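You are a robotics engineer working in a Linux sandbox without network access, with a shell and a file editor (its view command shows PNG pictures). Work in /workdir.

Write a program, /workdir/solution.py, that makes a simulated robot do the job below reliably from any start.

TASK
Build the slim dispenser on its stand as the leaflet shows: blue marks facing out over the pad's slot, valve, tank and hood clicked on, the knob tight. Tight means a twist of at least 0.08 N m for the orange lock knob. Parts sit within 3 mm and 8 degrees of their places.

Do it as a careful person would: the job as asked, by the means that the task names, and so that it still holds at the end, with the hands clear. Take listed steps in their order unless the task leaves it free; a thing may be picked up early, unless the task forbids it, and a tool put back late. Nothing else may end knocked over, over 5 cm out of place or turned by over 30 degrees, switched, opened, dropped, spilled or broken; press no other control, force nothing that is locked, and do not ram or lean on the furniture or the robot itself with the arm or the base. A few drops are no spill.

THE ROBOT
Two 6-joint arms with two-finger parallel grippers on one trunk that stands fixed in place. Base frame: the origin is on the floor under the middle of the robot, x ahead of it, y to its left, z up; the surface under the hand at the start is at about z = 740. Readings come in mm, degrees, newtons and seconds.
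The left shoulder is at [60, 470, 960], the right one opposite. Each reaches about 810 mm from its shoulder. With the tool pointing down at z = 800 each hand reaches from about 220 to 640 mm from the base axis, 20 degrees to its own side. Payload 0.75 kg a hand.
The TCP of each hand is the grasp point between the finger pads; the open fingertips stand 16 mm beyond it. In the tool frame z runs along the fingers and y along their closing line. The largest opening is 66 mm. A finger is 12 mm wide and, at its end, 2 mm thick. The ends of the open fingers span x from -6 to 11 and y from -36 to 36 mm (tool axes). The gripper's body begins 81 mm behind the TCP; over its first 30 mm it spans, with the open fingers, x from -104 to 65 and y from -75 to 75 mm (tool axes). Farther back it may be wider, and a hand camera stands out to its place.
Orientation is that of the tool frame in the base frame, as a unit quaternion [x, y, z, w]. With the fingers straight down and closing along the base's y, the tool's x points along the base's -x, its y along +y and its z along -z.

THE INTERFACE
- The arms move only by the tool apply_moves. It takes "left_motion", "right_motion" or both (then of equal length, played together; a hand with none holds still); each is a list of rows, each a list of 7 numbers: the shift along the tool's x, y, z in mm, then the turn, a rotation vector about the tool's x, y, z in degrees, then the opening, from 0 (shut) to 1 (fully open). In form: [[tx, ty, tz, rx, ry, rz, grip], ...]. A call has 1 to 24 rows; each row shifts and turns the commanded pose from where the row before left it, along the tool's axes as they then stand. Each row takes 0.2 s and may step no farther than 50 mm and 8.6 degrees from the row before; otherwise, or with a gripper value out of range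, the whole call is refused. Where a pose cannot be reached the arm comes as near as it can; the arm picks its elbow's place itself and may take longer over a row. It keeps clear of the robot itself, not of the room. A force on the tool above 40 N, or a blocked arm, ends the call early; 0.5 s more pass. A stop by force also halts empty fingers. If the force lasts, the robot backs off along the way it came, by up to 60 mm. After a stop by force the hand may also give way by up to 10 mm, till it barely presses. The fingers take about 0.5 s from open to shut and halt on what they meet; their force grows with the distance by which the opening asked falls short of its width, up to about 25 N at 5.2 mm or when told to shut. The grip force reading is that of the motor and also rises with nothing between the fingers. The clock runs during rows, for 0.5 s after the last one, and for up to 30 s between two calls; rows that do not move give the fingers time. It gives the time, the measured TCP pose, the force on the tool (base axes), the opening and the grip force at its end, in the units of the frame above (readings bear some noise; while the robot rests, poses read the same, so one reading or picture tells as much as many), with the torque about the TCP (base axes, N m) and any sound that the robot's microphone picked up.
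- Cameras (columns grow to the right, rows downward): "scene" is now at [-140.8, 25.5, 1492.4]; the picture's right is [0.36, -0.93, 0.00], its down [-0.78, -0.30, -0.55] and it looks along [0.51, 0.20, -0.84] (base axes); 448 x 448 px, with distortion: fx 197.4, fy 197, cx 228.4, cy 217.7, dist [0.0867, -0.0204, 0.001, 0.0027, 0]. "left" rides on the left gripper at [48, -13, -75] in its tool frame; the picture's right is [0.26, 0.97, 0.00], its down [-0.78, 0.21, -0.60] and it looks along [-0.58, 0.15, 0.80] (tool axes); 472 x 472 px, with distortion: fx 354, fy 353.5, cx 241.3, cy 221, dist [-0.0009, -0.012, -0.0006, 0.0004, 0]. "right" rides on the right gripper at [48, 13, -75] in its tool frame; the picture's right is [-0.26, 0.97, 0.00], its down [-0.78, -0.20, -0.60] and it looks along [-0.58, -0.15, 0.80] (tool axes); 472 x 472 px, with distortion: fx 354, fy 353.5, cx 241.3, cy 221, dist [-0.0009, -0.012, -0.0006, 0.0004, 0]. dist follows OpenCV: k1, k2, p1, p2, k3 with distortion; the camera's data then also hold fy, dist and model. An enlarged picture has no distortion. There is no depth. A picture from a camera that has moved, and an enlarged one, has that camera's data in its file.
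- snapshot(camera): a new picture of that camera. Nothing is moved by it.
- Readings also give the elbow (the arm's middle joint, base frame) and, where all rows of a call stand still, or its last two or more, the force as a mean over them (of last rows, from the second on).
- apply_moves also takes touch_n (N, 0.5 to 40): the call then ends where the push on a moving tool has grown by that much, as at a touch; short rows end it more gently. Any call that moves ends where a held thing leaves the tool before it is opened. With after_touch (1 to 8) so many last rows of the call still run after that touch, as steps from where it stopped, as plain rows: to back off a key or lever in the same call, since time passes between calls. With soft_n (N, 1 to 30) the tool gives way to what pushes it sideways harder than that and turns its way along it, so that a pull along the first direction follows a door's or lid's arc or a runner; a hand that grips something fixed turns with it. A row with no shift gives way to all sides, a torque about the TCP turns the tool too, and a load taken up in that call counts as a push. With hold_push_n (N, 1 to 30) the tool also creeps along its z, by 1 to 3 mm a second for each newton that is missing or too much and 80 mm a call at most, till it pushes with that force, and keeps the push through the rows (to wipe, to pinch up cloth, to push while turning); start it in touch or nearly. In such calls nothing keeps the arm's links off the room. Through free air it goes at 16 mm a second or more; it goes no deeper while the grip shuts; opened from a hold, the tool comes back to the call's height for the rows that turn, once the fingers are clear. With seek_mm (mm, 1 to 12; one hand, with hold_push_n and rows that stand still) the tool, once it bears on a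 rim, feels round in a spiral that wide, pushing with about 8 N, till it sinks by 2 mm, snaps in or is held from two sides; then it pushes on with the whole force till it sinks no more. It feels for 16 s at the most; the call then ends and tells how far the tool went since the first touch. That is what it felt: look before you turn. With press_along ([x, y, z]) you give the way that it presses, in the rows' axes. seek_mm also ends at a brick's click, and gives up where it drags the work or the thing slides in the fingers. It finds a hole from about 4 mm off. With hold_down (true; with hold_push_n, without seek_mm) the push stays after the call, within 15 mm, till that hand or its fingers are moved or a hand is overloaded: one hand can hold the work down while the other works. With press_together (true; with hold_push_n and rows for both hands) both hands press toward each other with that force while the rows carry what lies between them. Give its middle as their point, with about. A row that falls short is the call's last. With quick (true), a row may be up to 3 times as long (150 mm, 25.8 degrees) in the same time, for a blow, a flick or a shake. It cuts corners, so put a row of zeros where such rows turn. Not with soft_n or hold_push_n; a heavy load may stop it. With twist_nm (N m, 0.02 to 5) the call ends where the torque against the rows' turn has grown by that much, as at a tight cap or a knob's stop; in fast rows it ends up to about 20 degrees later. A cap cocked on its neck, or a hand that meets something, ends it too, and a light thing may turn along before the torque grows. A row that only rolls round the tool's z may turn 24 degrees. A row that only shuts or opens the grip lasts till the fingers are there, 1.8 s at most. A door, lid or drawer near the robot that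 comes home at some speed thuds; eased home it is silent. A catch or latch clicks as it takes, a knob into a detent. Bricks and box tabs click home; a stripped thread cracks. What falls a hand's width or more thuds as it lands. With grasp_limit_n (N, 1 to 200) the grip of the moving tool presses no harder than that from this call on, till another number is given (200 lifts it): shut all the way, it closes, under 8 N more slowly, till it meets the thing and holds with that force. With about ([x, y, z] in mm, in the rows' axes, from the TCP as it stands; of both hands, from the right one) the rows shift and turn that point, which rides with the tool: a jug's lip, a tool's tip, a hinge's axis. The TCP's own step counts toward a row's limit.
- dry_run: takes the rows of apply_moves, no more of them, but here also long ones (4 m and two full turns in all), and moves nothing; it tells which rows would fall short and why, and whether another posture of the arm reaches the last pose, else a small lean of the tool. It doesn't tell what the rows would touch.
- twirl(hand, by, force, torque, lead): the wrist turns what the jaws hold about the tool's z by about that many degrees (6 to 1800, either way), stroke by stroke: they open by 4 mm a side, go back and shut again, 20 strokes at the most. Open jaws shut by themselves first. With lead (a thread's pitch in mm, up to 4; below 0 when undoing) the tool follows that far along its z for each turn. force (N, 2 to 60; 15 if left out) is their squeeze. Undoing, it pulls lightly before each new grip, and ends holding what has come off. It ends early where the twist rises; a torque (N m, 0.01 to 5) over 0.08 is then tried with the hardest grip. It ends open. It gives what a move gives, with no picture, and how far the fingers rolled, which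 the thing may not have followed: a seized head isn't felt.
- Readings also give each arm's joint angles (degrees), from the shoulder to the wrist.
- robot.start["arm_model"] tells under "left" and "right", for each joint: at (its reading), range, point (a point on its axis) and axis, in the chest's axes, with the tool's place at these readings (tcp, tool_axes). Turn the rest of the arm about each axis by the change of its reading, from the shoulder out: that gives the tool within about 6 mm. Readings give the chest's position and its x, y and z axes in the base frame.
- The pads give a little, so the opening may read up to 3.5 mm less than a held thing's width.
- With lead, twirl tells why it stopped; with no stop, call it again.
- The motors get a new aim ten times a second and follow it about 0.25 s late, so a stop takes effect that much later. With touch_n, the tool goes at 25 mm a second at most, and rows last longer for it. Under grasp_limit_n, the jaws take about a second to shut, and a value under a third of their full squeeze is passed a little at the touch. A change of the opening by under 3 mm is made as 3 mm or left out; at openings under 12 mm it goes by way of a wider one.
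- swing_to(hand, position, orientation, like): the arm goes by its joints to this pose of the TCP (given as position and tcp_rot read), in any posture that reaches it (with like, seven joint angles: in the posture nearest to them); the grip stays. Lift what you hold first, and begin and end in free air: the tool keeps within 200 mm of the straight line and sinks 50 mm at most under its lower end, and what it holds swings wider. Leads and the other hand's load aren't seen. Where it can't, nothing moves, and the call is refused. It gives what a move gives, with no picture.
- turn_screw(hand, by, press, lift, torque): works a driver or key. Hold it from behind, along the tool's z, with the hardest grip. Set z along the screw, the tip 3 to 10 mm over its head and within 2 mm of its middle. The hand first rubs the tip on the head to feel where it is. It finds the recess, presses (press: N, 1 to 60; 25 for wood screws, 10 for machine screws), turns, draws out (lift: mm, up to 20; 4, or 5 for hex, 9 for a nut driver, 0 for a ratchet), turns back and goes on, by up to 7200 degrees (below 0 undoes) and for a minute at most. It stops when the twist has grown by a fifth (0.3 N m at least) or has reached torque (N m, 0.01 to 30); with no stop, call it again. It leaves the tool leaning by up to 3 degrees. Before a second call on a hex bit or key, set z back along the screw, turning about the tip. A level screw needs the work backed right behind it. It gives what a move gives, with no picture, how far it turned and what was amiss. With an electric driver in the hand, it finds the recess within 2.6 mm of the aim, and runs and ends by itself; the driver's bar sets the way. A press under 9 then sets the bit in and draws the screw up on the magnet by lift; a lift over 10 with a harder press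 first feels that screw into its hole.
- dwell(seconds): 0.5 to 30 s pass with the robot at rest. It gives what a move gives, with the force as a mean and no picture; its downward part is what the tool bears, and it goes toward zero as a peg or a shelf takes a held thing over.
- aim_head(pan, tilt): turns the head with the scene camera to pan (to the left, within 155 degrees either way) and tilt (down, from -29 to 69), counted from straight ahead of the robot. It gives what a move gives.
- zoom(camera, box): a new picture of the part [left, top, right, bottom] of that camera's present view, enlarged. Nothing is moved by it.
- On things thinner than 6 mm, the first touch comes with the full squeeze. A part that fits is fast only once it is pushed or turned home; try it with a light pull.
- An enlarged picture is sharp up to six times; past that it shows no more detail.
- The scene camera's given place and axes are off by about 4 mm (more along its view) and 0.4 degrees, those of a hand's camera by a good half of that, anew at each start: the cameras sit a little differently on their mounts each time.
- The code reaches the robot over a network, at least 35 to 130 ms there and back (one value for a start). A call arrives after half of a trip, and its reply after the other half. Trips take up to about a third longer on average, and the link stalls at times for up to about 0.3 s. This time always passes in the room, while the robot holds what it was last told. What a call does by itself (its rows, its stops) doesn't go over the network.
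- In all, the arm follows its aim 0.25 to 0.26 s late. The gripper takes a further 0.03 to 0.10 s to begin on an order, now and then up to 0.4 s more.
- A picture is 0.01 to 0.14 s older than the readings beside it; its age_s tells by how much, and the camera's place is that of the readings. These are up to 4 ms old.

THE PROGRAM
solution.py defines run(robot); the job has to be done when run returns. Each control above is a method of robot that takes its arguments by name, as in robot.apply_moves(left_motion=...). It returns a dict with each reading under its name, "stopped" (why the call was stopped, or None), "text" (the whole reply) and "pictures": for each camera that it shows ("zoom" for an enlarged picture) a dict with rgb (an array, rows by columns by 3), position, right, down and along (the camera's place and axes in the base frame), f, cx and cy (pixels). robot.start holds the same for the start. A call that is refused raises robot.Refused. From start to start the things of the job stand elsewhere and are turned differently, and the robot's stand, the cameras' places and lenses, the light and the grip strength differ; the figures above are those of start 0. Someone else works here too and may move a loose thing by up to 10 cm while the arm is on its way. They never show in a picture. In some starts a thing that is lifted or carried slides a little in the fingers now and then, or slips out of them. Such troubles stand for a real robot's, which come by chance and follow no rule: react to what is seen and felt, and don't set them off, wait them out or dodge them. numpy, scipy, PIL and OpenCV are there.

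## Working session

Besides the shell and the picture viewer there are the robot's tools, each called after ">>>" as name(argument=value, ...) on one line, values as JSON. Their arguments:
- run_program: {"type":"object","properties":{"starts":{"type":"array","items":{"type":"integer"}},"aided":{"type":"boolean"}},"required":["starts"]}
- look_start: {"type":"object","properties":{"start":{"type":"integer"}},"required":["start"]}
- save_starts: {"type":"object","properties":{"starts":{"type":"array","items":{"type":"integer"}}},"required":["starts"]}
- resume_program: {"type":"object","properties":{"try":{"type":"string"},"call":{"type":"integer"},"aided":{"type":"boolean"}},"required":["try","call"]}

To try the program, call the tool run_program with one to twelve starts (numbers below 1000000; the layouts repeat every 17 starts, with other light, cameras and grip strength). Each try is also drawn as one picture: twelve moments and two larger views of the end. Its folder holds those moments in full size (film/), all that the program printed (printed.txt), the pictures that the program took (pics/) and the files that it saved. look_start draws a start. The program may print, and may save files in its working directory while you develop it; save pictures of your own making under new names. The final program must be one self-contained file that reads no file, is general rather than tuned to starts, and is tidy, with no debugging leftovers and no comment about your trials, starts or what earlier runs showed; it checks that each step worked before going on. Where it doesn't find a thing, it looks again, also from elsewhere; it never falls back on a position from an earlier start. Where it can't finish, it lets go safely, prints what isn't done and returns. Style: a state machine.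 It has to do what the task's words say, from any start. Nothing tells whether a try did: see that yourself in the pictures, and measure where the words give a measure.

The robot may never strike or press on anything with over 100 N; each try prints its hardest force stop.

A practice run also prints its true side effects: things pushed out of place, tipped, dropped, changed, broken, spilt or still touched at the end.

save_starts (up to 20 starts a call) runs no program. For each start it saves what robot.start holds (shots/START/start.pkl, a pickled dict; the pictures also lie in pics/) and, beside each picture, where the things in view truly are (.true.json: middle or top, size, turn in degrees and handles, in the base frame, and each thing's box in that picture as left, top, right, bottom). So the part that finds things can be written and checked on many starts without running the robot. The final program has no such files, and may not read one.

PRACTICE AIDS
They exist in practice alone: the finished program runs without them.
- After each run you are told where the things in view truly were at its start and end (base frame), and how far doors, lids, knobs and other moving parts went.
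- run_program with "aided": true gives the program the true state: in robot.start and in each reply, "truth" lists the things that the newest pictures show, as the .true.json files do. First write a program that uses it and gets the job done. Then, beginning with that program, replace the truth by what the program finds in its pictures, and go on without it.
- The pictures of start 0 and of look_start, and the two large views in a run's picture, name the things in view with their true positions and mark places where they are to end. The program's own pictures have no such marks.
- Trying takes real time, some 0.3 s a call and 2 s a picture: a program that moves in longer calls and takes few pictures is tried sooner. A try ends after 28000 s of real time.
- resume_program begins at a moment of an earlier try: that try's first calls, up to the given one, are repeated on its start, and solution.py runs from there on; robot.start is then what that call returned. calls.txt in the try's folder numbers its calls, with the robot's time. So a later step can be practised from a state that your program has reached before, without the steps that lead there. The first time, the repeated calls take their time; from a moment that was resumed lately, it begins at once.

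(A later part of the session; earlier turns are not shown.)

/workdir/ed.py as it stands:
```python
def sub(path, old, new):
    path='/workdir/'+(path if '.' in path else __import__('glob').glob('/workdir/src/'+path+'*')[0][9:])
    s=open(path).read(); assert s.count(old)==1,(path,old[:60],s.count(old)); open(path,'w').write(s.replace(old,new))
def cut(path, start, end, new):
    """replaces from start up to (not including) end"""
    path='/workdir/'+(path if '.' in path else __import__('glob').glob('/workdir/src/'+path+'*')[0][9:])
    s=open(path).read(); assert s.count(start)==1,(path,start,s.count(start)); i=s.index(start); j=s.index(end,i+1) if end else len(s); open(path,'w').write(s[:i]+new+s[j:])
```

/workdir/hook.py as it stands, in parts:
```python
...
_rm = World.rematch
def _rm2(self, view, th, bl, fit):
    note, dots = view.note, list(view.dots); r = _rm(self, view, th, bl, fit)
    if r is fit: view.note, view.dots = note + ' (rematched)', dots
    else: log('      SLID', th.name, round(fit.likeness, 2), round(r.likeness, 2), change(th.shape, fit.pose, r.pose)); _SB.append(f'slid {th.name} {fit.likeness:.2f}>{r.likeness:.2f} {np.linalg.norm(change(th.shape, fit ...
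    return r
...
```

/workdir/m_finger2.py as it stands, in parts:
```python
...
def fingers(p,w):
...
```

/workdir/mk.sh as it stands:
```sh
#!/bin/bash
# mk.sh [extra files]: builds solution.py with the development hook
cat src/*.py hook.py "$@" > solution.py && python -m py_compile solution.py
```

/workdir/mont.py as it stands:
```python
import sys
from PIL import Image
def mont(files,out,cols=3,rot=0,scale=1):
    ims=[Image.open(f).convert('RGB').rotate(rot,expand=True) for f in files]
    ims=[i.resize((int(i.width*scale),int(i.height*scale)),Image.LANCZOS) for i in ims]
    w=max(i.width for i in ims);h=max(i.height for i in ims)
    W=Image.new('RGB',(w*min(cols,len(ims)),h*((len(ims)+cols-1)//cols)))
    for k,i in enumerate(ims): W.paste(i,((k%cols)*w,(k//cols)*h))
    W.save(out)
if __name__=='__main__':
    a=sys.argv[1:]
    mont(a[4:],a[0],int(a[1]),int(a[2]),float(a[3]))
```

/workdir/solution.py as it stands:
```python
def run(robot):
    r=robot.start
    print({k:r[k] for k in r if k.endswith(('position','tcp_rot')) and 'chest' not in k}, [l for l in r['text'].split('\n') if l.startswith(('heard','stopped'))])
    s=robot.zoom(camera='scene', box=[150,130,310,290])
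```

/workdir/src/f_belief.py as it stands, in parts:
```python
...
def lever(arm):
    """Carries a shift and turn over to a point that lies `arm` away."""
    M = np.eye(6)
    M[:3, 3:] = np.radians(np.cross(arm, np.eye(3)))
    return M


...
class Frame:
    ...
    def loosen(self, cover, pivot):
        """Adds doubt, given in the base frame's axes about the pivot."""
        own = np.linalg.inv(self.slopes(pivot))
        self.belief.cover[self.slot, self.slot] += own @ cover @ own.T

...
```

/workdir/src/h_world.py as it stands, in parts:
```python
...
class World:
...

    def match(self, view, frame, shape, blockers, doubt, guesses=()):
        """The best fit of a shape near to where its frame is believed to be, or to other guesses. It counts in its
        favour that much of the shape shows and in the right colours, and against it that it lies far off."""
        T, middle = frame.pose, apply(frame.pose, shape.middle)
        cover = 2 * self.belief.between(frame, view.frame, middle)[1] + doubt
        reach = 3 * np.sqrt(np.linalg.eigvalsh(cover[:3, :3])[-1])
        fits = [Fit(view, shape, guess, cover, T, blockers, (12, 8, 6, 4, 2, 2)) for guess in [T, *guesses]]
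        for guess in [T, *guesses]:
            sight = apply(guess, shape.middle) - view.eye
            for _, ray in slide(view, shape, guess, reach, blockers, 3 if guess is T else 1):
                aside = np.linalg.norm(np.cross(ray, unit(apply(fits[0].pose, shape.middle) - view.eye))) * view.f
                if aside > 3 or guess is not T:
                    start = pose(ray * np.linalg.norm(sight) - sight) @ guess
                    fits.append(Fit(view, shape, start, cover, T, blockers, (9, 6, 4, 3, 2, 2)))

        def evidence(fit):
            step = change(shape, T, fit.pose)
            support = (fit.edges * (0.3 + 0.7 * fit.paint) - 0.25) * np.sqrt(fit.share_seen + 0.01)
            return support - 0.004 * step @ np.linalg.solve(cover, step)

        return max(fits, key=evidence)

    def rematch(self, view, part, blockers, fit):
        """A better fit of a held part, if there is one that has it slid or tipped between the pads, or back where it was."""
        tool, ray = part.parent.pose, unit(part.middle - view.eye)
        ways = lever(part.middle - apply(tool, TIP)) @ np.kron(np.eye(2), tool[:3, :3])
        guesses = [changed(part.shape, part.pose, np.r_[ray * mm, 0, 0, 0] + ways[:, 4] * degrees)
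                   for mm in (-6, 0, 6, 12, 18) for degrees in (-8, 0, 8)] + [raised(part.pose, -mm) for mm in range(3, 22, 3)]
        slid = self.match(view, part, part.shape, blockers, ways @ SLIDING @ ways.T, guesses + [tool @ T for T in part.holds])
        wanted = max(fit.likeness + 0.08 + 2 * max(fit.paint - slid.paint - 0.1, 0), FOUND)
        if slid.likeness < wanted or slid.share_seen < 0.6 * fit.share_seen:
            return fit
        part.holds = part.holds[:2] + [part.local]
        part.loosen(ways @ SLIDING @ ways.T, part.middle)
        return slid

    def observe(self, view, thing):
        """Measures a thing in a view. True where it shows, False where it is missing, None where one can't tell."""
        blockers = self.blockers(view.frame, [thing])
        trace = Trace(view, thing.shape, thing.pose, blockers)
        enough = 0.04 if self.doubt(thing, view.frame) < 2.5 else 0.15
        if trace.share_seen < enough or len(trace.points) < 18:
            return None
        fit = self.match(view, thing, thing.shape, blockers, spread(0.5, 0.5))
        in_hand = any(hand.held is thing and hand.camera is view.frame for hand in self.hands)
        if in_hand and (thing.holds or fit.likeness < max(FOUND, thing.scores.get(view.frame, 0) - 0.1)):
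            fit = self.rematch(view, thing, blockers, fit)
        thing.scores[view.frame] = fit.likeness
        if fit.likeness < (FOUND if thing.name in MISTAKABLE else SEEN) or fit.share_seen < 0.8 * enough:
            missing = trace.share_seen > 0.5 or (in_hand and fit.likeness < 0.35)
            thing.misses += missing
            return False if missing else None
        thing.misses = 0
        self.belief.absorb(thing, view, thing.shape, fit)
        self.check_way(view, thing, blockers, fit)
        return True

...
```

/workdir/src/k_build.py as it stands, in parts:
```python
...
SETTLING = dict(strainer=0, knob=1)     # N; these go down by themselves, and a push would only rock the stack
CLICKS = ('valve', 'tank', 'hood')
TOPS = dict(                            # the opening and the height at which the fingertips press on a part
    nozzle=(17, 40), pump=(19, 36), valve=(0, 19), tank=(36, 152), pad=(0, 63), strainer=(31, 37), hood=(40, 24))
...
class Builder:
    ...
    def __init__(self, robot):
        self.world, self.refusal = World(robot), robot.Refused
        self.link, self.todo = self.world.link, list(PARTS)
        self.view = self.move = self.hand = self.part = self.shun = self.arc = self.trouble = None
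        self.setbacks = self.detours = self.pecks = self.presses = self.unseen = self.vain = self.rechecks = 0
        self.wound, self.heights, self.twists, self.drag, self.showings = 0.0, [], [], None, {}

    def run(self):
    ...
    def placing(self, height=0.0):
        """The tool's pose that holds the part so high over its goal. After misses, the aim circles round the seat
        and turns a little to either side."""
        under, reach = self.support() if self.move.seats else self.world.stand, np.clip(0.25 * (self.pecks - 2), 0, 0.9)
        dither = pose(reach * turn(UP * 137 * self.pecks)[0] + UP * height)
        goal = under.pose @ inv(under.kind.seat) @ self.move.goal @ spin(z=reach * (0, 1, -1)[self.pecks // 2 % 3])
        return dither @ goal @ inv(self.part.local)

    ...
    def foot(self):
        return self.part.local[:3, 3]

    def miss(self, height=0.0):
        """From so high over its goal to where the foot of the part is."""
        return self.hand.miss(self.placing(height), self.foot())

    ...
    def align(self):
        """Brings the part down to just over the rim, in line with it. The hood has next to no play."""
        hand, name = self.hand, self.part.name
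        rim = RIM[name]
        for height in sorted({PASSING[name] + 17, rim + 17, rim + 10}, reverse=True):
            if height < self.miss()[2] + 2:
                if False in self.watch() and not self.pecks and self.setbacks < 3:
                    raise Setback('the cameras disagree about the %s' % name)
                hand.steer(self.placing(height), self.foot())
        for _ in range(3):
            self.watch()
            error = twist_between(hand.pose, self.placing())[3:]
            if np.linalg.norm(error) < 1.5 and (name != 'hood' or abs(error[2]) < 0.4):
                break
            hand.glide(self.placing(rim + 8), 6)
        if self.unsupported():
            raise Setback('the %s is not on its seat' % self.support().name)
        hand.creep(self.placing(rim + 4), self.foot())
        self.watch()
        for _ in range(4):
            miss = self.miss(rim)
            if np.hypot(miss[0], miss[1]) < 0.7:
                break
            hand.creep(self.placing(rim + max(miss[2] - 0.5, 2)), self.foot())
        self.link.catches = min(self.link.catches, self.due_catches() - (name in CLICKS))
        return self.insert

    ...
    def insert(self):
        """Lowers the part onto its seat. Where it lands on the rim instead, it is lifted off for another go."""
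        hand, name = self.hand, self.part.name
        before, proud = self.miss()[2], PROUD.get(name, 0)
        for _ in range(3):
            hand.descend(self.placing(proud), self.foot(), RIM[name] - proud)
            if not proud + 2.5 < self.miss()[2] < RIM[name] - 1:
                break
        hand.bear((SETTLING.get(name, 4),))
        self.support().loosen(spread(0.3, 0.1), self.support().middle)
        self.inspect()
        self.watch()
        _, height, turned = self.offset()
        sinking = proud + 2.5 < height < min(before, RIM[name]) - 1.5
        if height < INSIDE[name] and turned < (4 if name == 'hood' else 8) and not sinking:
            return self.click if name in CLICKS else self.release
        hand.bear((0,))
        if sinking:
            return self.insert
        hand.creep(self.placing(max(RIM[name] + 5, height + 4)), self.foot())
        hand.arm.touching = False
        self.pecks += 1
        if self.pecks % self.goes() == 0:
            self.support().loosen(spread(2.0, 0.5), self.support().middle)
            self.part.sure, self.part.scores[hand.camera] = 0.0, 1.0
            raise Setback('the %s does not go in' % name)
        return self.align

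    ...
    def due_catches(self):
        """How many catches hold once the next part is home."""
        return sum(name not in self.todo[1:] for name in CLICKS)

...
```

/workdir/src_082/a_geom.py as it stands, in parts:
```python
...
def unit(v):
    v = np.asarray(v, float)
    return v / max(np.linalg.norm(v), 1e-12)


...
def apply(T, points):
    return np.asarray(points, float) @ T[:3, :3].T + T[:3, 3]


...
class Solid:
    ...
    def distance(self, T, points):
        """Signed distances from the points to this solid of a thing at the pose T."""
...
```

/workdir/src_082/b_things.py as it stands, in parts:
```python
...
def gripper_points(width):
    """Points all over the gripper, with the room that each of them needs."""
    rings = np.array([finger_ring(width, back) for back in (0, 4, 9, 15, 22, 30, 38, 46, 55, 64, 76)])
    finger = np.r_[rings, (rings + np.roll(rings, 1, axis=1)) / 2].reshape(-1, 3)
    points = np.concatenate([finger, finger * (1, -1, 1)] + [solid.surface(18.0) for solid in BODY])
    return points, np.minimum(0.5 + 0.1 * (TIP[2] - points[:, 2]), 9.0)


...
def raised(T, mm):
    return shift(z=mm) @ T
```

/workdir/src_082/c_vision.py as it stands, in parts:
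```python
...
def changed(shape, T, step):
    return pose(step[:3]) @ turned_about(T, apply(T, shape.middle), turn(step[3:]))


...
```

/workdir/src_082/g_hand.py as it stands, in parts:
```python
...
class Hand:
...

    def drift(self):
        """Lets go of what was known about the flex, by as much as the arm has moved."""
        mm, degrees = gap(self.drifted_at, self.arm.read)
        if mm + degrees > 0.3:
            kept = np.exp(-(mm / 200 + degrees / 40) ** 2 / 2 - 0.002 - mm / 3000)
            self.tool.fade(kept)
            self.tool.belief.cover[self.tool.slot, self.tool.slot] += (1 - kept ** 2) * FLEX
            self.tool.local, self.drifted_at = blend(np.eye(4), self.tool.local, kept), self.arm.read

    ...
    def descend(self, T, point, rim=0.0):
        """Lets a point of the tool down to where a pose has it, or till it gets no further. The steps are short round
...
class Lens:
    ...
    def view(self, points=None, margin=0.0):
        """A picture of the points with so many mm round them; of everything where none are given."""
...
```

```bash
cd /workdir && cat > e1.py <<'EOF'
from ed import *
sub('g', """    def drift(self):""", '''    def pinches(self, T):
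        """Whether the held part, lying so, would touch both fingers."""
        points = gripper_points(self.width)[0]
        room = np.min([solid.distance(inv(self.pose) @ T, points) for solid in self.held.kind.solids], axis=0)
        return room[points[:, 1] > 0].min() + room[points[:, 1] < 0].min() < 3

    def drift(self):''')
sub('h', "def match(self, view, frame, shape, blockers, doubt, guesses=()):", "def match(self, view, frame, shape, blockers, doubt, guesses=(), possible=lambda T: True):")
sub('h', "        return max(fits, key=evidence)\n", "        return max(fits, key=lambda fit: (possible(fit.pose), evidence(fit)))\n")
cut('h', "    def rematch(", "    def observe(", '''    def rematch(self, view, hand, blockers, fit):
        """A better fit of a held part, if there is one that has it slid or tipped between the pads, or back where it was."""
        part, tool, ray = hand.held, hand.pose, unit(hand.held.middle - view.eye)
        ways = lever(part.middle - apply(tool, TIP)) @ np.kron(np.eye(2), tool[:3, :3])
        guesses = [changed(part.shape, part.pose, np.r_[ray * mm, 0, 0, 0] + ways[:, 4] * degrees)
                   for mm in (-6, 0, 6, 12, 18) for degrees in (-8, 0, 8)]
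        guesses += [raised(part.pose, -mm) for mm in range(3, 22, 3)] + [tool @ T for T in part.holds]
        slid = self.match(view, part, part.shape, blockers, ways @ SLIDING @ ways.T, guesses, hand.pinches)
        wanted = max(fit.likeness + 0.08 + 2 * max(fit.paint - slid.paint - 0.1, 0), FOUND)
        if slid.likeness < wanted or slid.share_seen < 0.6 * fit.share_seen or not hand.pinches(slid.pose):
            return fit
        part.holds = part.holds[:2] + [part.local]
        part.loosen(ways @ SLIDING @ ways.T, part.middle)
        return slid

''')
sub('h', """        in_hand = any(hand.held is thing and hand.camera is view.frame for hand in self.hands)
        if in_hand and""", """        holder = next((hand for hand in self.hands if hand.held is thing and hand.camera is view.frame), None)
        if holder and""")
sub('h', "self.rematch(view, thing, blockers, fit)", "self.rematch(view, holder, blockers, fit)")
sub('h', "(in_hand and fit.likeness < 0.35)", "(holder is not None and fit.likeness < 0.35)")
sub('hook.py', """def _rm2(self, view, th, bl, fit):
    note, dots = view.note, list(view.dots); r = _rm(self, view, th, bl, fit)""", """def _rm2(self, view, hand, bl, fit):
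    th = hand.held; note, dots = view.note, list(view.dots); r = _rm(self, view, hand, bl, fit)""")
EOF
python e1.py && time python t80.py | grep -v "None stand\|True tank" | tail -30;  python mont.py /tmp/a.png 4 0 1.0 /tmp/v/v02[5-9].jpg /tmp/v/v03[0-2].jpg
```

```text
      24 True strainer s=0.59 p=1.00 v=0.91 d=[-0.1  0.4  0.1  0.5  0.2 -0.1]  seat[ 1.5 -0.6 32.5] [  0.1   0.3 -97.3]
=> [True, True] [ 1.5 32.2  0.2] [-0.1 -0.3 -0.1  1.8  0.2  1.5]
-- 427
      SLID strainer 0.47 0.68 [ 6.1 13.  -2.3 -1.9  0.6  0.1]
      25 True strainer s=0.68 p=0.65 v=0.67 d=[ 5.6 11.4 -3.1 -4.8  0.8 -0.2]  seat[ 6.7 12.8  0.8] [ -1.6  -1.8 -97.7]
-- (428, 429, 430)
      26 True strainer s=0.70 p=0.63 v=0.69 d=[-0.1  0.2 -0.1 -0.  -0.1 -0.5] (rematched)  seat[ 6.4 12.4  0.5] [ -1.4  -1.8 -98.5]
      27 False strainer s=0.19 p=0.44 v=0.80 d=[ 0.2  0.6 -0.4 -0.1 -0.1  0.2]  seat[ 6.7 12.4  0.7] [ -1.4  -1.8 -98.5]
      28 True strainer s=0.73 p=0.96 v=0.68 d=[-6.8 -9.4  4.6  0.1 -0.2 -0.1]  seat[-0.1  3.2  5.4] [ -1.2  -1.8 -98.6]
=> [True, True] [2.9 4.6 2. ] [-6.2 -1.2 11.2  3.8  4.8  1.7]
-- (433, 434, 435)
      SLID strainer 0.6 0.68 [ -4.8 -10.5   2.4  -3.6   2.2  -0.1]
      29 True strainer s=0.68 p=0.89 v=0.96 d=[ -4.7 -10.7   2.4  -3.7   2.   -0.2]  seat[-10.5 -17.9  39.7] [ -4.7  -2.6 -97.5]
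      29 None tank s=0.36 p=1.00 v=0.36 d=[-0.7 -0.1 -0.6 -0.2  0.5 -0.9]  seat[0.2 0.5 0.7] [ 0.1  0.2 -0.2]
      30 True strainer s=0.54 p=0.93 v=0.98 d=[ 5.8  4.2 -4.5  2.4 -0.7 -2.5]  seat[ -4.7 -13.6  35.3] [  -2.9   -1.6 -100.4]
=> [True, True] [14.8 34.5  2.9] [-1.3 -1.5  3.4  6.   8.5  4.6]
-- (437, 438, 439)
      31 True strainer s=0.63 p=0.83 v=0.96 d=[-0.2 -1.   0.4 -0.2 -0.2 -0.2] (rematched)  seat[-9.4  7.3 51.4] [ 13.2  10.1 -96.8]
      31 None tank s=0.38 p=1.00 v=0.12 d=[-1.6  0.5 -0.8  0.2  0.5 -0.4]  seat[0.2 0.4 0.8] [ 0.1  0.1 -0.2]
      32 True strainer s=0.51 p=0.95 v=0.94 d=[-0.6  0.1  1.5  0.2 -0.1 -0.1]  seat[-9.9  7.5 52.8] [ 13.4  10.2 -96.8]
=> [True, True] [12.6 51.9 14.9] [-1.3 -1.5  2.9  6.5  8.5  4.8]
-- (441, 442, 443)
      33 True strainer s=0.62 p=0.83 v=0.95 d=[ 0.1 -0.3  0.2 -0.5  0.1 -0. ] (rematched)  seat[-2.8 -5.3 41. ] [ 11.2   7.4 -99.6]
      34 True strainer s=0.52 p=0.92 v=0.95 d=[-0.7  1.2 -1.4 -0.2 -0.8 -0.4]  seat[-3.  -4.2 40.1] [ 11.6   7.  -99.6]
=> [True, True] [ 5.5 39.4 11.8] [-1.1 -1.4  2.4  6.4  8.4  4.5]
-- (446, 447, 448)
      35 True strainer s=0.61 p=0.84 v=0.96 d=[ 0.2 -0.2  0.1 -0.3 -0.  -0.1] (rematched)  seat[-7.2 -6.2 33.7] [  12.2    6.8 -101.2]
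      36 False strainer s=0.43 p=0.88 v=0.94 d=[-0.4  0.1  0.4  0.2 -0.1 -0.2]  seat[-7.2 -6.2 33.6] [  12.2    6.8 -101.2]
      37 True strainer s=0.61 p=0.98 v=0.94 d=[ 0.3 -5.2 -0.3  3.2  0.1 -0.1]  seat[ -7.  -10.3  33.6] [  14.1    9.2 -101.1]
=> [True, True] [12.8 32.9 14.6] [-1.  -1.4  2.   6.5  8.4  4.6]
real	0m29.950s
user	0m35.590s
sys	0m0.421s
```

```bash
cd /workdir && cat > e1.py <<'EOF'
from ed import *
sub('k', """CLICKS = ('valve', 'tank', 'hood')
""", """ASKEW = dict(strainer=25, hood=4)       # degrees at which a part that is inside its rim may still be let go; else 8
CLICKS = ('valve', 'tank', 'hood')
""")
sub('k', """        self.wound, self.heights, self.twists, self.drag, self.showings = 0.0, [], [], None, {}
""", """        self.lowest, self.wound, self.heights, self.twists, self.drag, self.showings = 0.0, 0.0, [], [], None, {}
""")
sub('k', """        self.link.catches = min(self.link.catches, self.due_catches() - (name in CLICKS))
        return self.insert""", """        self.link.catches, self.lowest = min(self.link.catches, self.due_catches() - (name in CLICKS)), rim
        return self.insert""")
sub('k', """        before, proud = self.miss()[2], PROUD.get(name, 0)
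        for _ in range(3):
            hand.descend(self.placing(proud), self.foot(), RIM[name] - proud)
            if not proud + 2.5 < self.miss()[2] < RIM[name] - 1:
""", """        proud = PROUD.get(name, 0)
        enough = INSIDE[name] if name in SETTLING else proud + 2.5
        for _ in range(3):
            hand.descend(self.placing(proud), self.foot(), RIM[name] - proud)
            if not enough < self.miss()[2] < RIM[name] - 1:
""")
sub('k', """        sinking = proud + 2.5 < height < min(before, RIM[name]) - 1.5
        if height < INSIDE[name] and turned < (4 if name == 'hood' else 8) and not sinking:
""", """        sinking, self.lowest = enough < height < self.lowest - 1.5 and turned < 8, height
        if height < INSIDE[name] and turned < ASKEW.get(name, 8) and not sinking:
""")
EOF
python e1.py && ./mk.sh; cat st.sh
```

```text
#!/bin/bash
# st.sh run: the sequence of states in one line
for r in runs/$1*; do echo -n "$r: "; grep "^\(APPROACH\|ALIGN\|SET_DOWN\|SETBACK\|SCOUT\|RECOVER\|Trace\)\|FLIPPED" $r/log.txt | sed 's/ cpu.*//; s/aside.*/aside/; s/APPROACH/A/; s/ALIGN [a-z]*/=>/; s/SET_DOWN [a-z]*/v/; s/left/L/; s/right/R/; s/ seat//' | cut -c1-70 | tr '\n' ';'; echo; done
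```

>>> run_program(starts=[156,157,158,159,160,161,162,163,164,165,166,167], aided=true)

```text
start 156: the program ran to its end; ended at 1136 s after 813 calls; force stops 0; side effects: none; picture: runs/083_start156/film.png
truly, at the start (base frame, mm): white nozzle middle [583.0, -214.0, 760.0], turned 34.0 degrees; blue pump middle [425.0, -200.0, 784.0], turned -90.0 degrees; grey push pad middle [535.0, -155.0, 775.0], turned -90.0 degrees; yellow strainer middle [414.0, -80.0, 758.0], turned 160.0 degrees; red valve middle [425.0, -250.0, 776.0], turned -90.0 degrees; dispenser tank body middle [376.0, 305.0, 768.0], turned -2.0 degrees; tank hood middle [507.0, 302.0, 757.0], turned 7.0 degrees; orange lock knob middle [357.0, 119.0, 747.0], turned 76.0 degrees; dispenser leaflet middle [703.0, 81.0, 873.0], turned -83.0 degrees
truly, at the end (base frame, mm): grey push pad middle [479.0, -10.0, 807.0], turned -90.0 degrees; yellow strainer middle [520.0, -10.0, 919.0], turned -160.0 degrees; dispenser tank body middle [520.0, -10.0, 852.0], turned -89.0 degrees; tank hood middle [520.0, -10.0, 935.0], turned 90.0 degrees; orange lock knob middle [520.0, -10.0, 950.0], turned -173.0 degrees; chrome push cap middle [540.0, 640.0, 861.0], turned -90.0 degrees; blue cartridge middle [500.0, 470.0, 772.0], turned -90.0 degrees
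truly, parts that move: light switch rocker turns from -7 (shut) to 7 (open) degrees: 7 at the start, 7 to 7 on the way, 7 at the end
The dispenser is built.
catches 3 twists [0.01, 0.01, 0.02, 0.08, 0.14, 0.15] strokes 21 8

start 157: the program ran to its end; ended at 1062 s after 757 calls; force stops 0; side effects: none; picture: runs/083_start157/film.png
truly, at the start (base frame, mm): white nozzle middle [330.0, -211.0, 760.0], turned 49.0 degrees; blue pump middle [325.0, -100.0, 784.0], turned -90.0 degrees; grey push pad middle [435.0, -55.0, 775.0], turned -90.0 degrees; yellow strainer middle [293.0, 27.0, 758.0], turned -18.0 degrees; dispenser tank body middle [340.0, 264.0, 768.0], turned 67.0 degrees; tank hood middle [306.0, 119.0, 757.0], turned 44.0 degrees; orange lock knob middle [465.0, 206.0, 747.0], turned -160.0 degrees; dispenser leaflet middle [639.0, 90.0, 873.0], turned -90.0 degrees
truly, at the end (base frame, mm): grey push pad middle [379.0, 90.0, 807.0], turned -90.0 degrees; yellow strainer middle [420.0, 90.0, 919.0], turned 19.0 degrees; dispenser tank body middle [420.0, 90.0, 852.0], turned -90.0 degrees; tank hood middle [420.0, 90.0, 935.0], turned 90.0 degrees; orange lock knob middle [420.0, 90.0, 950.0], turned -58.0 degrees; blue cartridge middle [400.0, 570.0, 772.0], turned -90.0 degrees; chrome push cap middle [440.0, 740.0, 861.0], turned -90.0 degrees
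truly, parts that move: light switch rocker turns from -7 (shut) to 7 (open) degrees: 7 at the start, 7 to 7 on the way, 7 at the end
The dispenser is built.
catches 3 twists [0.04, 0.04, 0.12, 0.14, 0.13, 0.18] strokes 11 7
SETBACKS | grasp:the strainer is not where it was

start 158: the program ran to its end; ended at 2673 s after 2573 calls; force stops 0; side effects: none; picture: runs/083_start158/film.png
truly, at the start (base frame, mm): white nozzle middle [510.0, -242.0, 760.0], turned 144.0 degrees; blue pump middle [425.0, -200.0, 784.0], turned -90.0 degrees; grey push pad middle [535.0, -155.0, 775.0], turned -90.0 degrees; yellow strainer middle [701.0, 288.0, 758.0], turned 122.0 degrees; red valve middle [425.0, -250.0, 776.0], turned -90.0 degrees; dispenser tank body middle [387.0, 56.0, 768.0], turned -179.0 degrees; tank hood middle [405.0, 367.0, 757.0], turned 54.0 degrees; orange lock knob middle [513.0, 100.0, 747.0], turned 19.0 degrees; dispenser leaflet middle [700.0, 9.0, 873.0], turned -95.0 degrees
truly, at the end (base frame, mm): grey push pad middle [478.0, -10.0, 808.0], turned -91.0 degrees; yellow strainer middle [519.0, -10.0, 919.0], turned 56.0 degrees; dispenser tank body middle [520.0, -10.0, 852.0], turned -90.0 degrees; tank hood middle [520.0, -10.0, 935.0], turned -90.0 degrees; orange lock knob middle [520.0, -10.0, 950.0], turned 60.0 degrees; chrome push cap middle [540.0, 640.0, 861.0], turned -90.0 degrees; blue cartridge middle [500.0, 470.0, 772.0], turned -90.0 degrees
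truly, parts that move: light switch rocker turns from -7 (shut) to 7 (open) degrees: 7 at the start, 7 to 7 on the way, 7 at the end
The dispenser is built.
catches 3 twists [0.01, 0.03, 0.05, 0.11, 0.14, 0.19] strokes 20 8
SETBACKS | insert:the hood does not go in | insert:the hood does not go in | slid hood 0.77>0.87 11mm | slid hood 0.65>0.91 1mm | slid hood 0.64>0.76 3mm | slid hood 0.75>0.87 1mm | insert:the hood does not go in | slid hood 0.67>0.80 10mm | insert:the hood does not go in | slid hood 0.77>0.86 11mm | slid hood 0.73>0.83 3mm | slid hood 0.79>0.87 1mm | insert:the hood does not go in | slid hood 0.78>0.87 1mm | slid hood 0.74>0.83 10mm | insert:the hood does not go in | slid hood 0.75>0.83 6mm | release:the hood is no nearer to its seat | insert:the hood does not go in

start 159: the program ran to its end; ended at 1952 s after 1858 calls; force stops 0; side effects: none; picture: runs/083_start159/film.png
truly, at the start (base frame, mm): white nozzle middle [253.0, 210.0, 760.0], turned -94.0 degrees; blue pump middle [325.0, -100.0, 784.0], turned -90.0 degrees; grey push pad middle [435.0, -55.0, 775.0], turned -90.0 degrees; yellow strainer middle [500.0, 15.0, 758.0], turned 102.0 degrees; red valve middle [325.0, -150.0, 776.0], turned -90.0 degrees; dispenser tank body middle [282.0, 368.0, 768.0], turned 73.0 degrees; tank hood middle [336.0, 216.0, 757.0], turned -122.0 degrees; orange lock knob middle [321.0, 37.0, 747.0], turned -151.0 degrees; dispenser leaflet middle [639.0, 90.0, 873.0], turned -90.0 degrees; blue cartridge middle [400.0, 570.0, 772.0], turned -90.0 degrees
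truly, at the end (base frame, mm): grey push pad middle [379.0, 90.0, 807.0], turned -90.0 degrees; dispenser tank body middle [420.0, 90.0, 852.0], turned -91.0 degrees; tank hood middle [420.0, 90.0, 935.0], turned -91.0 degrees; orange lock knob middle [420.0, 90.0, 950.0], turned -173.0 degrees; blue cartridge middle [400.0, 570.0, 772.0], turned -90.0 degrees; chrome push cap middle [440.0, 740.0, 861.0], turned -90.0 degrees
truly, parts that move: light switch rocker turns from -7 (shut) to 7 (open) degrees: 7 at the start, 7 to 7 on the way, 7 at the end
The dispenser is built.
catches 3 twists [0.12, 0.12, 0.13, 0.14, 0.15, 0.16] strokes 11 13
SETBACKS | insert:the hood does not go in | insert:the hood does not go in | slid hood 0.39>0.77 5mm | insert:the hood does not go in | insert:the hood does not go in | insert:the hood does not go in

start 160: the program ran to its end; ended at 1052 s after 762 calls; force stops 0; side effects: none; picture: runs/083_start160/film.png
truly, at the start (base frame, mm): white nozzle middle [455.0, -85.0, 760.0], turned 122.0 degrees; blue pump middle [375.0, -50.0, 784.0], turned -90.0 degrees; grey push pad middle [485.0, -5.0, 775.0], turned -90.0 degrees; yellow strainer middle [508.0, 449.0, 758.0], turned -174.0 degrees; red valve middle [375.0, -100.0, 776.0], turned -90.0 degrees; dispenser tank body middle [367.0, 116.0, 768.0], turned -81.0 degrees; tank hood middle [349.0, 324.0, 757.0], turned -92.0 degrees; orange lock knob middle [290.0, 260.0, 747.0], turned -54.0 degrees; dispenser leaflet middle [657.0, 170.0, 873.0], turned -92.0 degrees
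truly, at the end (base frame, mm): grey push pad middle [429.0, 140.0, 807.0], turned -89.0 degrees; dispenser tank body middle [470.0, 140.0, 852.0], turned -91.0 degrees; tank hood middle [470.0, 140.0, 935.0], turned 89.0 degrees; orange lock knob middle [470.0, 140.0, 950.0], turned 95.0 degrees; blue cartridge middle [450.0, 620.0, 772.0], turned -90.0 degrees; chrome push cap middle [490.0, 790.0, 861.0], turned -90.0 degrees
truly, parts that move: light switch rocker turns from -7 (shut) to 7 (open) degrees: 7 at the start, 7 to 7 on the way, 7 at the end
The dispenser is built.
catches 3 twists [-0.02, 0.08, 0.11, 0.13, 0.15, 0.16] strokes 11 9

start 161: the program ran to its end; ended at 1112 s after 810 calls; force stops 0; side effects: none; picture: runs/083_start161/film.png
truly, at the start (base frame, mm): white nozzle middle [282.0, -152.0, 760.0], turned -146.0 degrees; blue pump middle [325.0, -100.0, 784.0], turned -90.0 degrees; grey push pad middle [435.0, -55.0, 775.0], turned -90.0 degrees; yellow strainer middle [302.0, 195.0, 758.0], turned 159.0 degrees; red valve middle [325.0, -150.0, 776.0], turned -90.0 degrees; dispenser tank body middle [292.0, 76.0, 768.0], turned -15.0 degrees; tank hood middle [461.0, 192.0, 757.0], turned -180.0 degrees; orange lock knob middle [400.0, 227.0, 747.0], turned -161.0 degrees; dispenser leaflet middle [628.0, 105.0, 873.0], turned -88.0 degrees
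truly, at the end (base frame, mm): blue pump middle [421.0, 90.0, 812.0], turned -154.0 degrees; grey push pad middle [379.0, 90.0, 807.0], turned -91.0 degrees; yellow strainer middle [420.0, 89.0, 919.0], turned 142.0 degrees; dispenser tank body middle [420.0, 90.0, 852.0], turned -91.0 degrees; tank hood middle [420.0, 90.0, 935.0], turned 90.0 degrees; orange lock knob middle [420.0, 90.0, 950.0], turned -96.0 degrees; blue cartridge middle [400.0, 570.0, 772.0], turned -90.0 degrees; chrome push cap middle [440.0, 740.0, 861.0], turned -90.0 degrees
truly, parts that move: light switch rocker turns from -7 (shut) to 7 (open) degrees: 7 at the start, 7 to 7 on the way, 7 at the end
The dispenser is built.
catches 3 twists [0.04, 0.08, 0.07, 0.11, 0.19, 0.16] strokes 11 10
SETBACKS | grasp:the hood is not where it was

start 162: the program ran to its end; ended at 1097 s after 797 calls; force stops 0; side effects: none; picture: runs/083_start162/film.png
truly, at the start (base frame, mm): white nozzle middle [439.0, -43.0, 760.0], turned -172.0 degrees; blue pump middle [375.0, -150.0, 784.0], turned -90.0 degrees; grey push pad middle [485.0, -105.0, 775.0], turned -90.0 degrees; yellow strainer middle [313.0, -133.0, 758.0], turned -160.0 degrees; red valve middle [375.0, -200.0, 776.0], turned -90.0 degrees; dispenser tank body middle [320.0, 21.0, 768.0], turned -67.0 degrees; tank hood middle [427.0, 175.0, 757.0], turned 107.0 degrees; orange lock knob middle [347.0, 181.0, 747.0], turned 20.0 degrees; dispenser leaflet middle [654.0, -47.0, 873.0], turned -88.0 degrees
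truly, at the end (base frame, mm): grey push pad middle [429.0, 40.0, 807.0], turned -90.0 degrees; dispenser tank body middle [470.0, 40.0, 852.0], turned -91.0 degrees; tank hood middle [470.0, 40.0, 935.0], turned 88.0 degrees; orange lock knob middle [470.0, 40.0, 950.0], turned -39.0 degrees; blue cartridge middle [450.0, 520.0, 772.0], turned -90.0 degrees; chrome push cap middle [490.0, 690.0, 861.0], turned -90.0 degrees
truly, parts that move: light switch rocker turns from -7 (shut) to 7 (open) degrees: 7 at the start, 7 to 7 on the way, 7 at the end
The dispenser is built.
catches 3 twists [0.01, 0.01, 0.07, 0.12, 0.16, 0.16] strokes 17 8
SETBACKS | grasp:the knob is not where it was

start 163: the program ran to its end; ended at 1620 s after 1239 calls; force stops 0; side effects: none; picture: runs/083_start163/film.png
truly, at the start (base frame, mm): white nozzle middle [342.0, -18.0, 749.0], turned -72.0 degrees; blue pump middle [325.0, -200.0, 784.0], turned -90.0 degrees; grey push pad middle [435.0, -155.0, 775.0], turned -90.0 degrees; yellow strainer middle [303.0, -2.0, 758.0], turned -166.0 degrees; red valve middle [325.0, -250.0, 776.0], turned -90.0 degrees; dispenser tank body middle [429.0, 86.0, 768.0], turned 3.0 degrees; tank hood middle [327.0, 317.0, 757.0], turned -164.0 degrees; orange lock knob middle [320.0, 105.0, 747.0], turned 150.0 degrees; dispenser leaflet middle [621.0, -13.0, 873.0], turned -90.0 degrees; blue cartridge middle [400.0, 470.0, 772.0], turned -90.0 degrees
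truly, at the end (base frame, mm): white nozzle middle [420.0, -9.0, 782.0], turned 106.0 degrees; grey push pad middle [377.0, -10.0, 808.0], turned -90.0 degrees; yellow strainer middle [421.0, -10.0, 919.0], turned 146.0 degrees; dispenser tank body middle [420.0, -10.0, 852.0], turned -91.0 degrees; tank hood middle [420.0, -10.0, 935.0], turned 89.0 degrees; orange lock knob middle [420.0, -10.0, 950.0], turned -88.0 degrees; chrome push cap middle [440.0, 640.0, 861.0], turned -90.0 degrees; blue cartridge middle [400.0, 470.0, 772.0], turned -90.0 degrees; push tap leaflet middle [639.0, 640.0, 873.0], turned -90.0 degrees
truly, parts that move: light switch rocker turns from -7 (shut) to 7 (open) degrees: 7 at the start, 7 to 7 on the way, 7 at the end
The dispenser is built.
catches 3 twists [0.02, 0.04, 0.03, 0.09, 0.16, 0.17] strokes 15 7
SETBACKS | slid tank 0.36>0.60 26mm | slid strainer 0.54>0.63 5mm | insert:the strainer does not go in | insert:the strainer does not go in | insert:the strainer does not go in

start 164: the program ran to its end; ended at 1096 s after 821 calls; force stops 0; side effects: none; picture: runs/083_start164/film.png
truly, at the start (base frame, mm): white nozzle middle [545.0, -143.0, 760.0], turned 88.0 degrees; blue pump middle [375.0, -250.0, 784.0], turned -90.0 degrees; grey push pad middle [485.0, -205.0, 775.0], turned -90.0 degrees; yellow strainer middle [405.0, -155.0, 758.0], turned -65.0 degrees; red valve middle [375.0, -300.0, 776.0], turned -90.0 degrees; dispenser tank body middle [341.0, 50.0, 768.0], turned -78.0 degrees; tank hood middle [573.0, 224.0, 757.0], turned 52.0 degrees; orange lock knob middle [477.0, 91.0, 747.0], turned -106.0 degrees; dispenser leaflet middle [689.0, -60.0, 873.0], turned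 -90.0 degrees; blue cartridge middle [450.0, 420.0, 772.0], turned -90.0 degrees
truly, at the end (base frame, mm): grey push pad middle [429.0, -60.0, 807.0], turned -90.0 degrees; yellow strainer middle [470.0, -61.0, 919.0], turned -121.0 degrees; dispenser tank body middle [470.0, -60.0, 852.0], turned -91.0 degrees; tank hood middle [470.0, -60.0, 935.0], turned 88.0 degrees; orange lock knob middle [470.0, -60.0, 950.0], turned -84.0 degrees; chrome push cap middle [490.0, 590.0, 861.0], turned -90.0 degrees; blue cartridge middle [450.0, 420.0, 772.0], turned -90.0 degrees
truly, parts that move: light switch rocker turns from -7 (shut) to 7 (open) degrees: 7 at the start, 7 to 7 on the way, 7 at the end
The dispenser is built.
catches 3 twists [0.03, 0.02, 0.07, 0.14, 0.19, 0.18] strokes 15 9
SETBACKS | slid tank 0.66>0.75 3mm | grasp:the hood is not where it was

start 165: the program ran to its end; ended at 1548 s after 1317 calls; force stops 0; side effects: none; picture: runs/083_start165/film.png
truly, at the start (base frame, mm): white nozzle middle [385.0, 29.0, 760.0], turned -54.0 degrees; blue pump middle [375.0, -100.0, 784.0], turned -90.0 degrees; grey push pad middle [485.0, -55.0, 775.0], turned -90.0 degrees; yellow strainer middle [293.0, 82.0, 758.0], turned -106.0 degrees; red valve middle [375.0, -150.0, 776.0], turned -90.0 degrees; dispenser tank body middle [467.0, 187.0, 768.0], turned 12.0 degrees; tank hood middle [325.0, 230.0, 757.0], turned -51.0 degrees; orange lock knob middle [448.0, 282.0, 747.0], turned -150.0 degrees; dispenser leaflet middle [695.0, 79.0, 873.0], turned -89.0 degrees
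truly, at the end (base frame, mm): white nozzle middle [471.0, 90.0, 782.0], turned -52.0 degrees; grey push pad middle [428.0, 90.0, 807.0], turned -90.0 degrees; dispenser tank body middle [470.0, 90.0, 852.0], turned -91.0 degrees; tank hood middle [470.0, 90.0, 935.0], turned -91.0 degrees; orange lock knob middle [470.0, 90.0, 950.0], turned -28.0 degrees; blue cartridge middle [450.0, 570.0, 772.0], turned -90.0 degrees; chrome push cap middle [490.0, 740.0, 861.0], turned -90.0 degrees
truly, parts that move: light switch rocker turns from -7 (shut) to 7 (open) degrees: 7 at the start, 7 to 7 on the way, 7 at the end
The dispenser is built.
catches 3 twists [0.02, 0.02, 0.02, 0.08, 0.16, 0.19] strokes 14 7
SETBACKS | insert:the hood does not go in | insert:the hood does not go in | slid hood 0.66>0.74 0mm | slid hood 0.65>0.74 0mm | slid hood 0.61>0.70 0mm | slid hood 0.64>0.73 0mm

start 166: the program ran to its end; ended at 1588 s after 1285 calls; force stops 0; side effects: none; picture: runs/083_start166/film.png
truly, at the start (base frame, mm): white nozzle middle [401.0, 98.0, 760.0], turned 37.0 degrees; blue pump middle [375.0, -250.0, 784.0], turned -90.0 degrees; grey push pad middle [485.0, -205.0, 775.0], turned -90.0 degrees; yellow strainer middle [327.0, 112.0, 758.0], turned 143.0 degrees; red valve middle [375.0, -300.0, 776.0], turned -90.0 degrees; dispenser tank body middle [509.0, 171.0, 768.0], turned -54.0 degrees; tank hood middle [324.0, 209.0, 757.0], turned 133.0 degrees; orange lock knob middle [496.0, 45.0, 747.0], turned 81.0 degrees; dispenser leaflet middle [689.0, -60.0, 873.0], turned -90.0 degrees; blue cartridge middle [450.0, 420.0, 772.0], turned -90.0 degrees
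truly, at the end (base frame, mm): white nozzle middle [470.0, -60.0, 782.0], turned -7.0 degrees; grey push pad middle [429.0, -60.0, 807.0], turned -90.0 degrees; yellow strainer middle [470.0, -60.0, 919.0], turned 67.0 degrees; dispenser tank body middle [470.0, -60.0, 852.0], turned -91.0 degrees; tank hood middle [470.0, -60.0, 935.0], turned 89.0 degrees; orange lock knob middle [470.0, -60.0, 950.0], turned 129.0 degrees; chrome push cap middle [490.0, 590.0, 861.0], turned -90.0 degrees; blue cartridge middle [450.0, 420.0, 772.0], turned -90.0 degrees
truly, parts that move: light switch rocker turns from -7 (shut) to 7 (open) degrees: 7 at the start, 7 to 7 on the way, 7 at the end
The dispenser is built.
catches 3 twists [0.02, 0.05, 0.03, 0.14, 0.22] strokes 15 5
SETBACKS | slid hood 0.54>0.63 0mm | insert:the hood does not go in | insert:the hood does not go in

start 167: the program ran to its end; ended at 1087 s after 829 calls; force stops 0; side effects: none; picture: runs/083_start167/film.png
truly, at the start (base frame, mm): white nozzle middle [383.0, 85.0, 760.0], turned -67.0 degrees; blue pump middle [375.0, -150.0, 784.0], turned -90.0 degrees; grey push pad middle [485.0, -105.0, 775.0], turned -90.0 degrees; yellow strainer middle [376.0, 188.0, 758.0], turned 66.0 degrees; red valve middle [375.0, -200.0, 776.0], turned -90.0 degrees; dispenser tank body middle [501.0, 142.0, 768.0], turned 159.0 degrees; tank hood middle [426.0, 355.0, 757.0], turned 118.0 degrees; orange lock knob middle [480.0, 260.0, 747.0], turned 73.0 degrees; dispenser leaflet middle [689.0, 40.0, 873.0], turned -90.0 degrees
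truly, at the end (base frame, mm): white nozzle middle [470.0, 40.0, 782.0], turned -146.0 degrees; grey push pad middle [429.0, 40.0, 807.0], turned -90.0 degrees; yellow strainer middle [470.0, 40.0, 919.0], turned 12.0 degrees; dispenser tank body middle [470.0, 40.0, 852.0], turned -91.0 degrees; tank hood middle [470.0, 40.0, 935.0], turned 90.0 degrees; orange lock knob middle [470.0, 40.0, 950.0], turned -179.0 degrees; blue cartridge middle [450.0, 520.0, 772.0], turned -90.0 degrees; chrome push cap middle [490.0, 690.0, 861.0], turned -90.0 degrees
truly, parts that move: light switch rocker turns from -7 (shut) to 7 (open) degrees: 7 at the start, 7 to 7 on the way, 7 at the end
The dispenser is built.
catches 3 twists [0.09, 0.05, 0.14, 0.11, 0.17, 0.19] strokes 15 11
SETBACKS | carry:the knob slipped
```

```bash
cd /workdir; ./st.sh 083_start158 | tr ';' '\n' | tail -60 | uniq -c | tr '\n' ';'; echo; cat hp.py; for s in 158 159 165 166; do echo == $s; grep -c "^INSERT hood" runs/083_start$s/log.txt; done
```

```text
      1 RECOVER;      1 v L 56.3 71 9.4 aside;      1 A hood L 56 37 9.6 aside;      1 v L 56.7 37 8.2 aside;      1 A hood L 56 20 3.2;      8 => L 56.3 21 2.3;      1 SETBACK the hood does not go in;      1 RECOVER;      8 => L 56.3 68 1.7;      1 SETBACK the hood does not go in;      1 RECOVER;      8 => L 56.3 73 2.4;      1 SETBACK the hood does not go in;      1 RECOVER;      1 v L 56.3 70 9.7 aside;      1 SETBACK the hood is no nearer to its;      1 RECOVER;      1 A hood R 56 35 3.7;      8 => R 56.3 34 0.9;      1 SETBACK the hood does not go in;      1 RECOVER;      8 => R 56.3 61 0.9;      1 A knob L 26.6 45 0.8;      1 => L 27.3 45 0.5;      1 ;
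"""hp.py RUN: where the hood landed at each peck"""
import sys,glob,re,numpy as np
np.set_printoptions(suppress=True,precision=1)
for r in sorted(glob.glob('runs/'+sys.argv[1]+'*')):
    print(r); ins=False; hood=tank=None; tr=''
    for l in open(r+'/log.txt'):
        if re.match('[A-Z]',l):
            if ins and hood is not None: print('  ',(hood-tank)[:3],'rot',(hood-tank)[3:5],round(((hood-tank)[5]+90)%180-90,1),tr,l.split()[0])
            ins=l.startswith('INSERT hood')
        m=re.search(r'(hood|tank) .*seat\[(.*?)\] \[(.*?)\]',l)
        if m:
            v=np.array(list(map(float,(m[2]+' '+m[3]).split())))
            if m[1]=='hood':
                if abs(v[5])>170:
                    from scipy.spatial.transform import Rotation as R
                    v[3:]=(R.from_rotvec(v[3:],degrees=True)*R.from_rotvec([0,0,180],degrees=True)).as_rotvec(degrees=True)
                hood=v
            else: tank=v
        m=re.search(r'TRUE.*hood(\(.*?\))',l)
        if m: tr=m[1]
== 158
64
== 159
45
== 165
21
== 166
19
```

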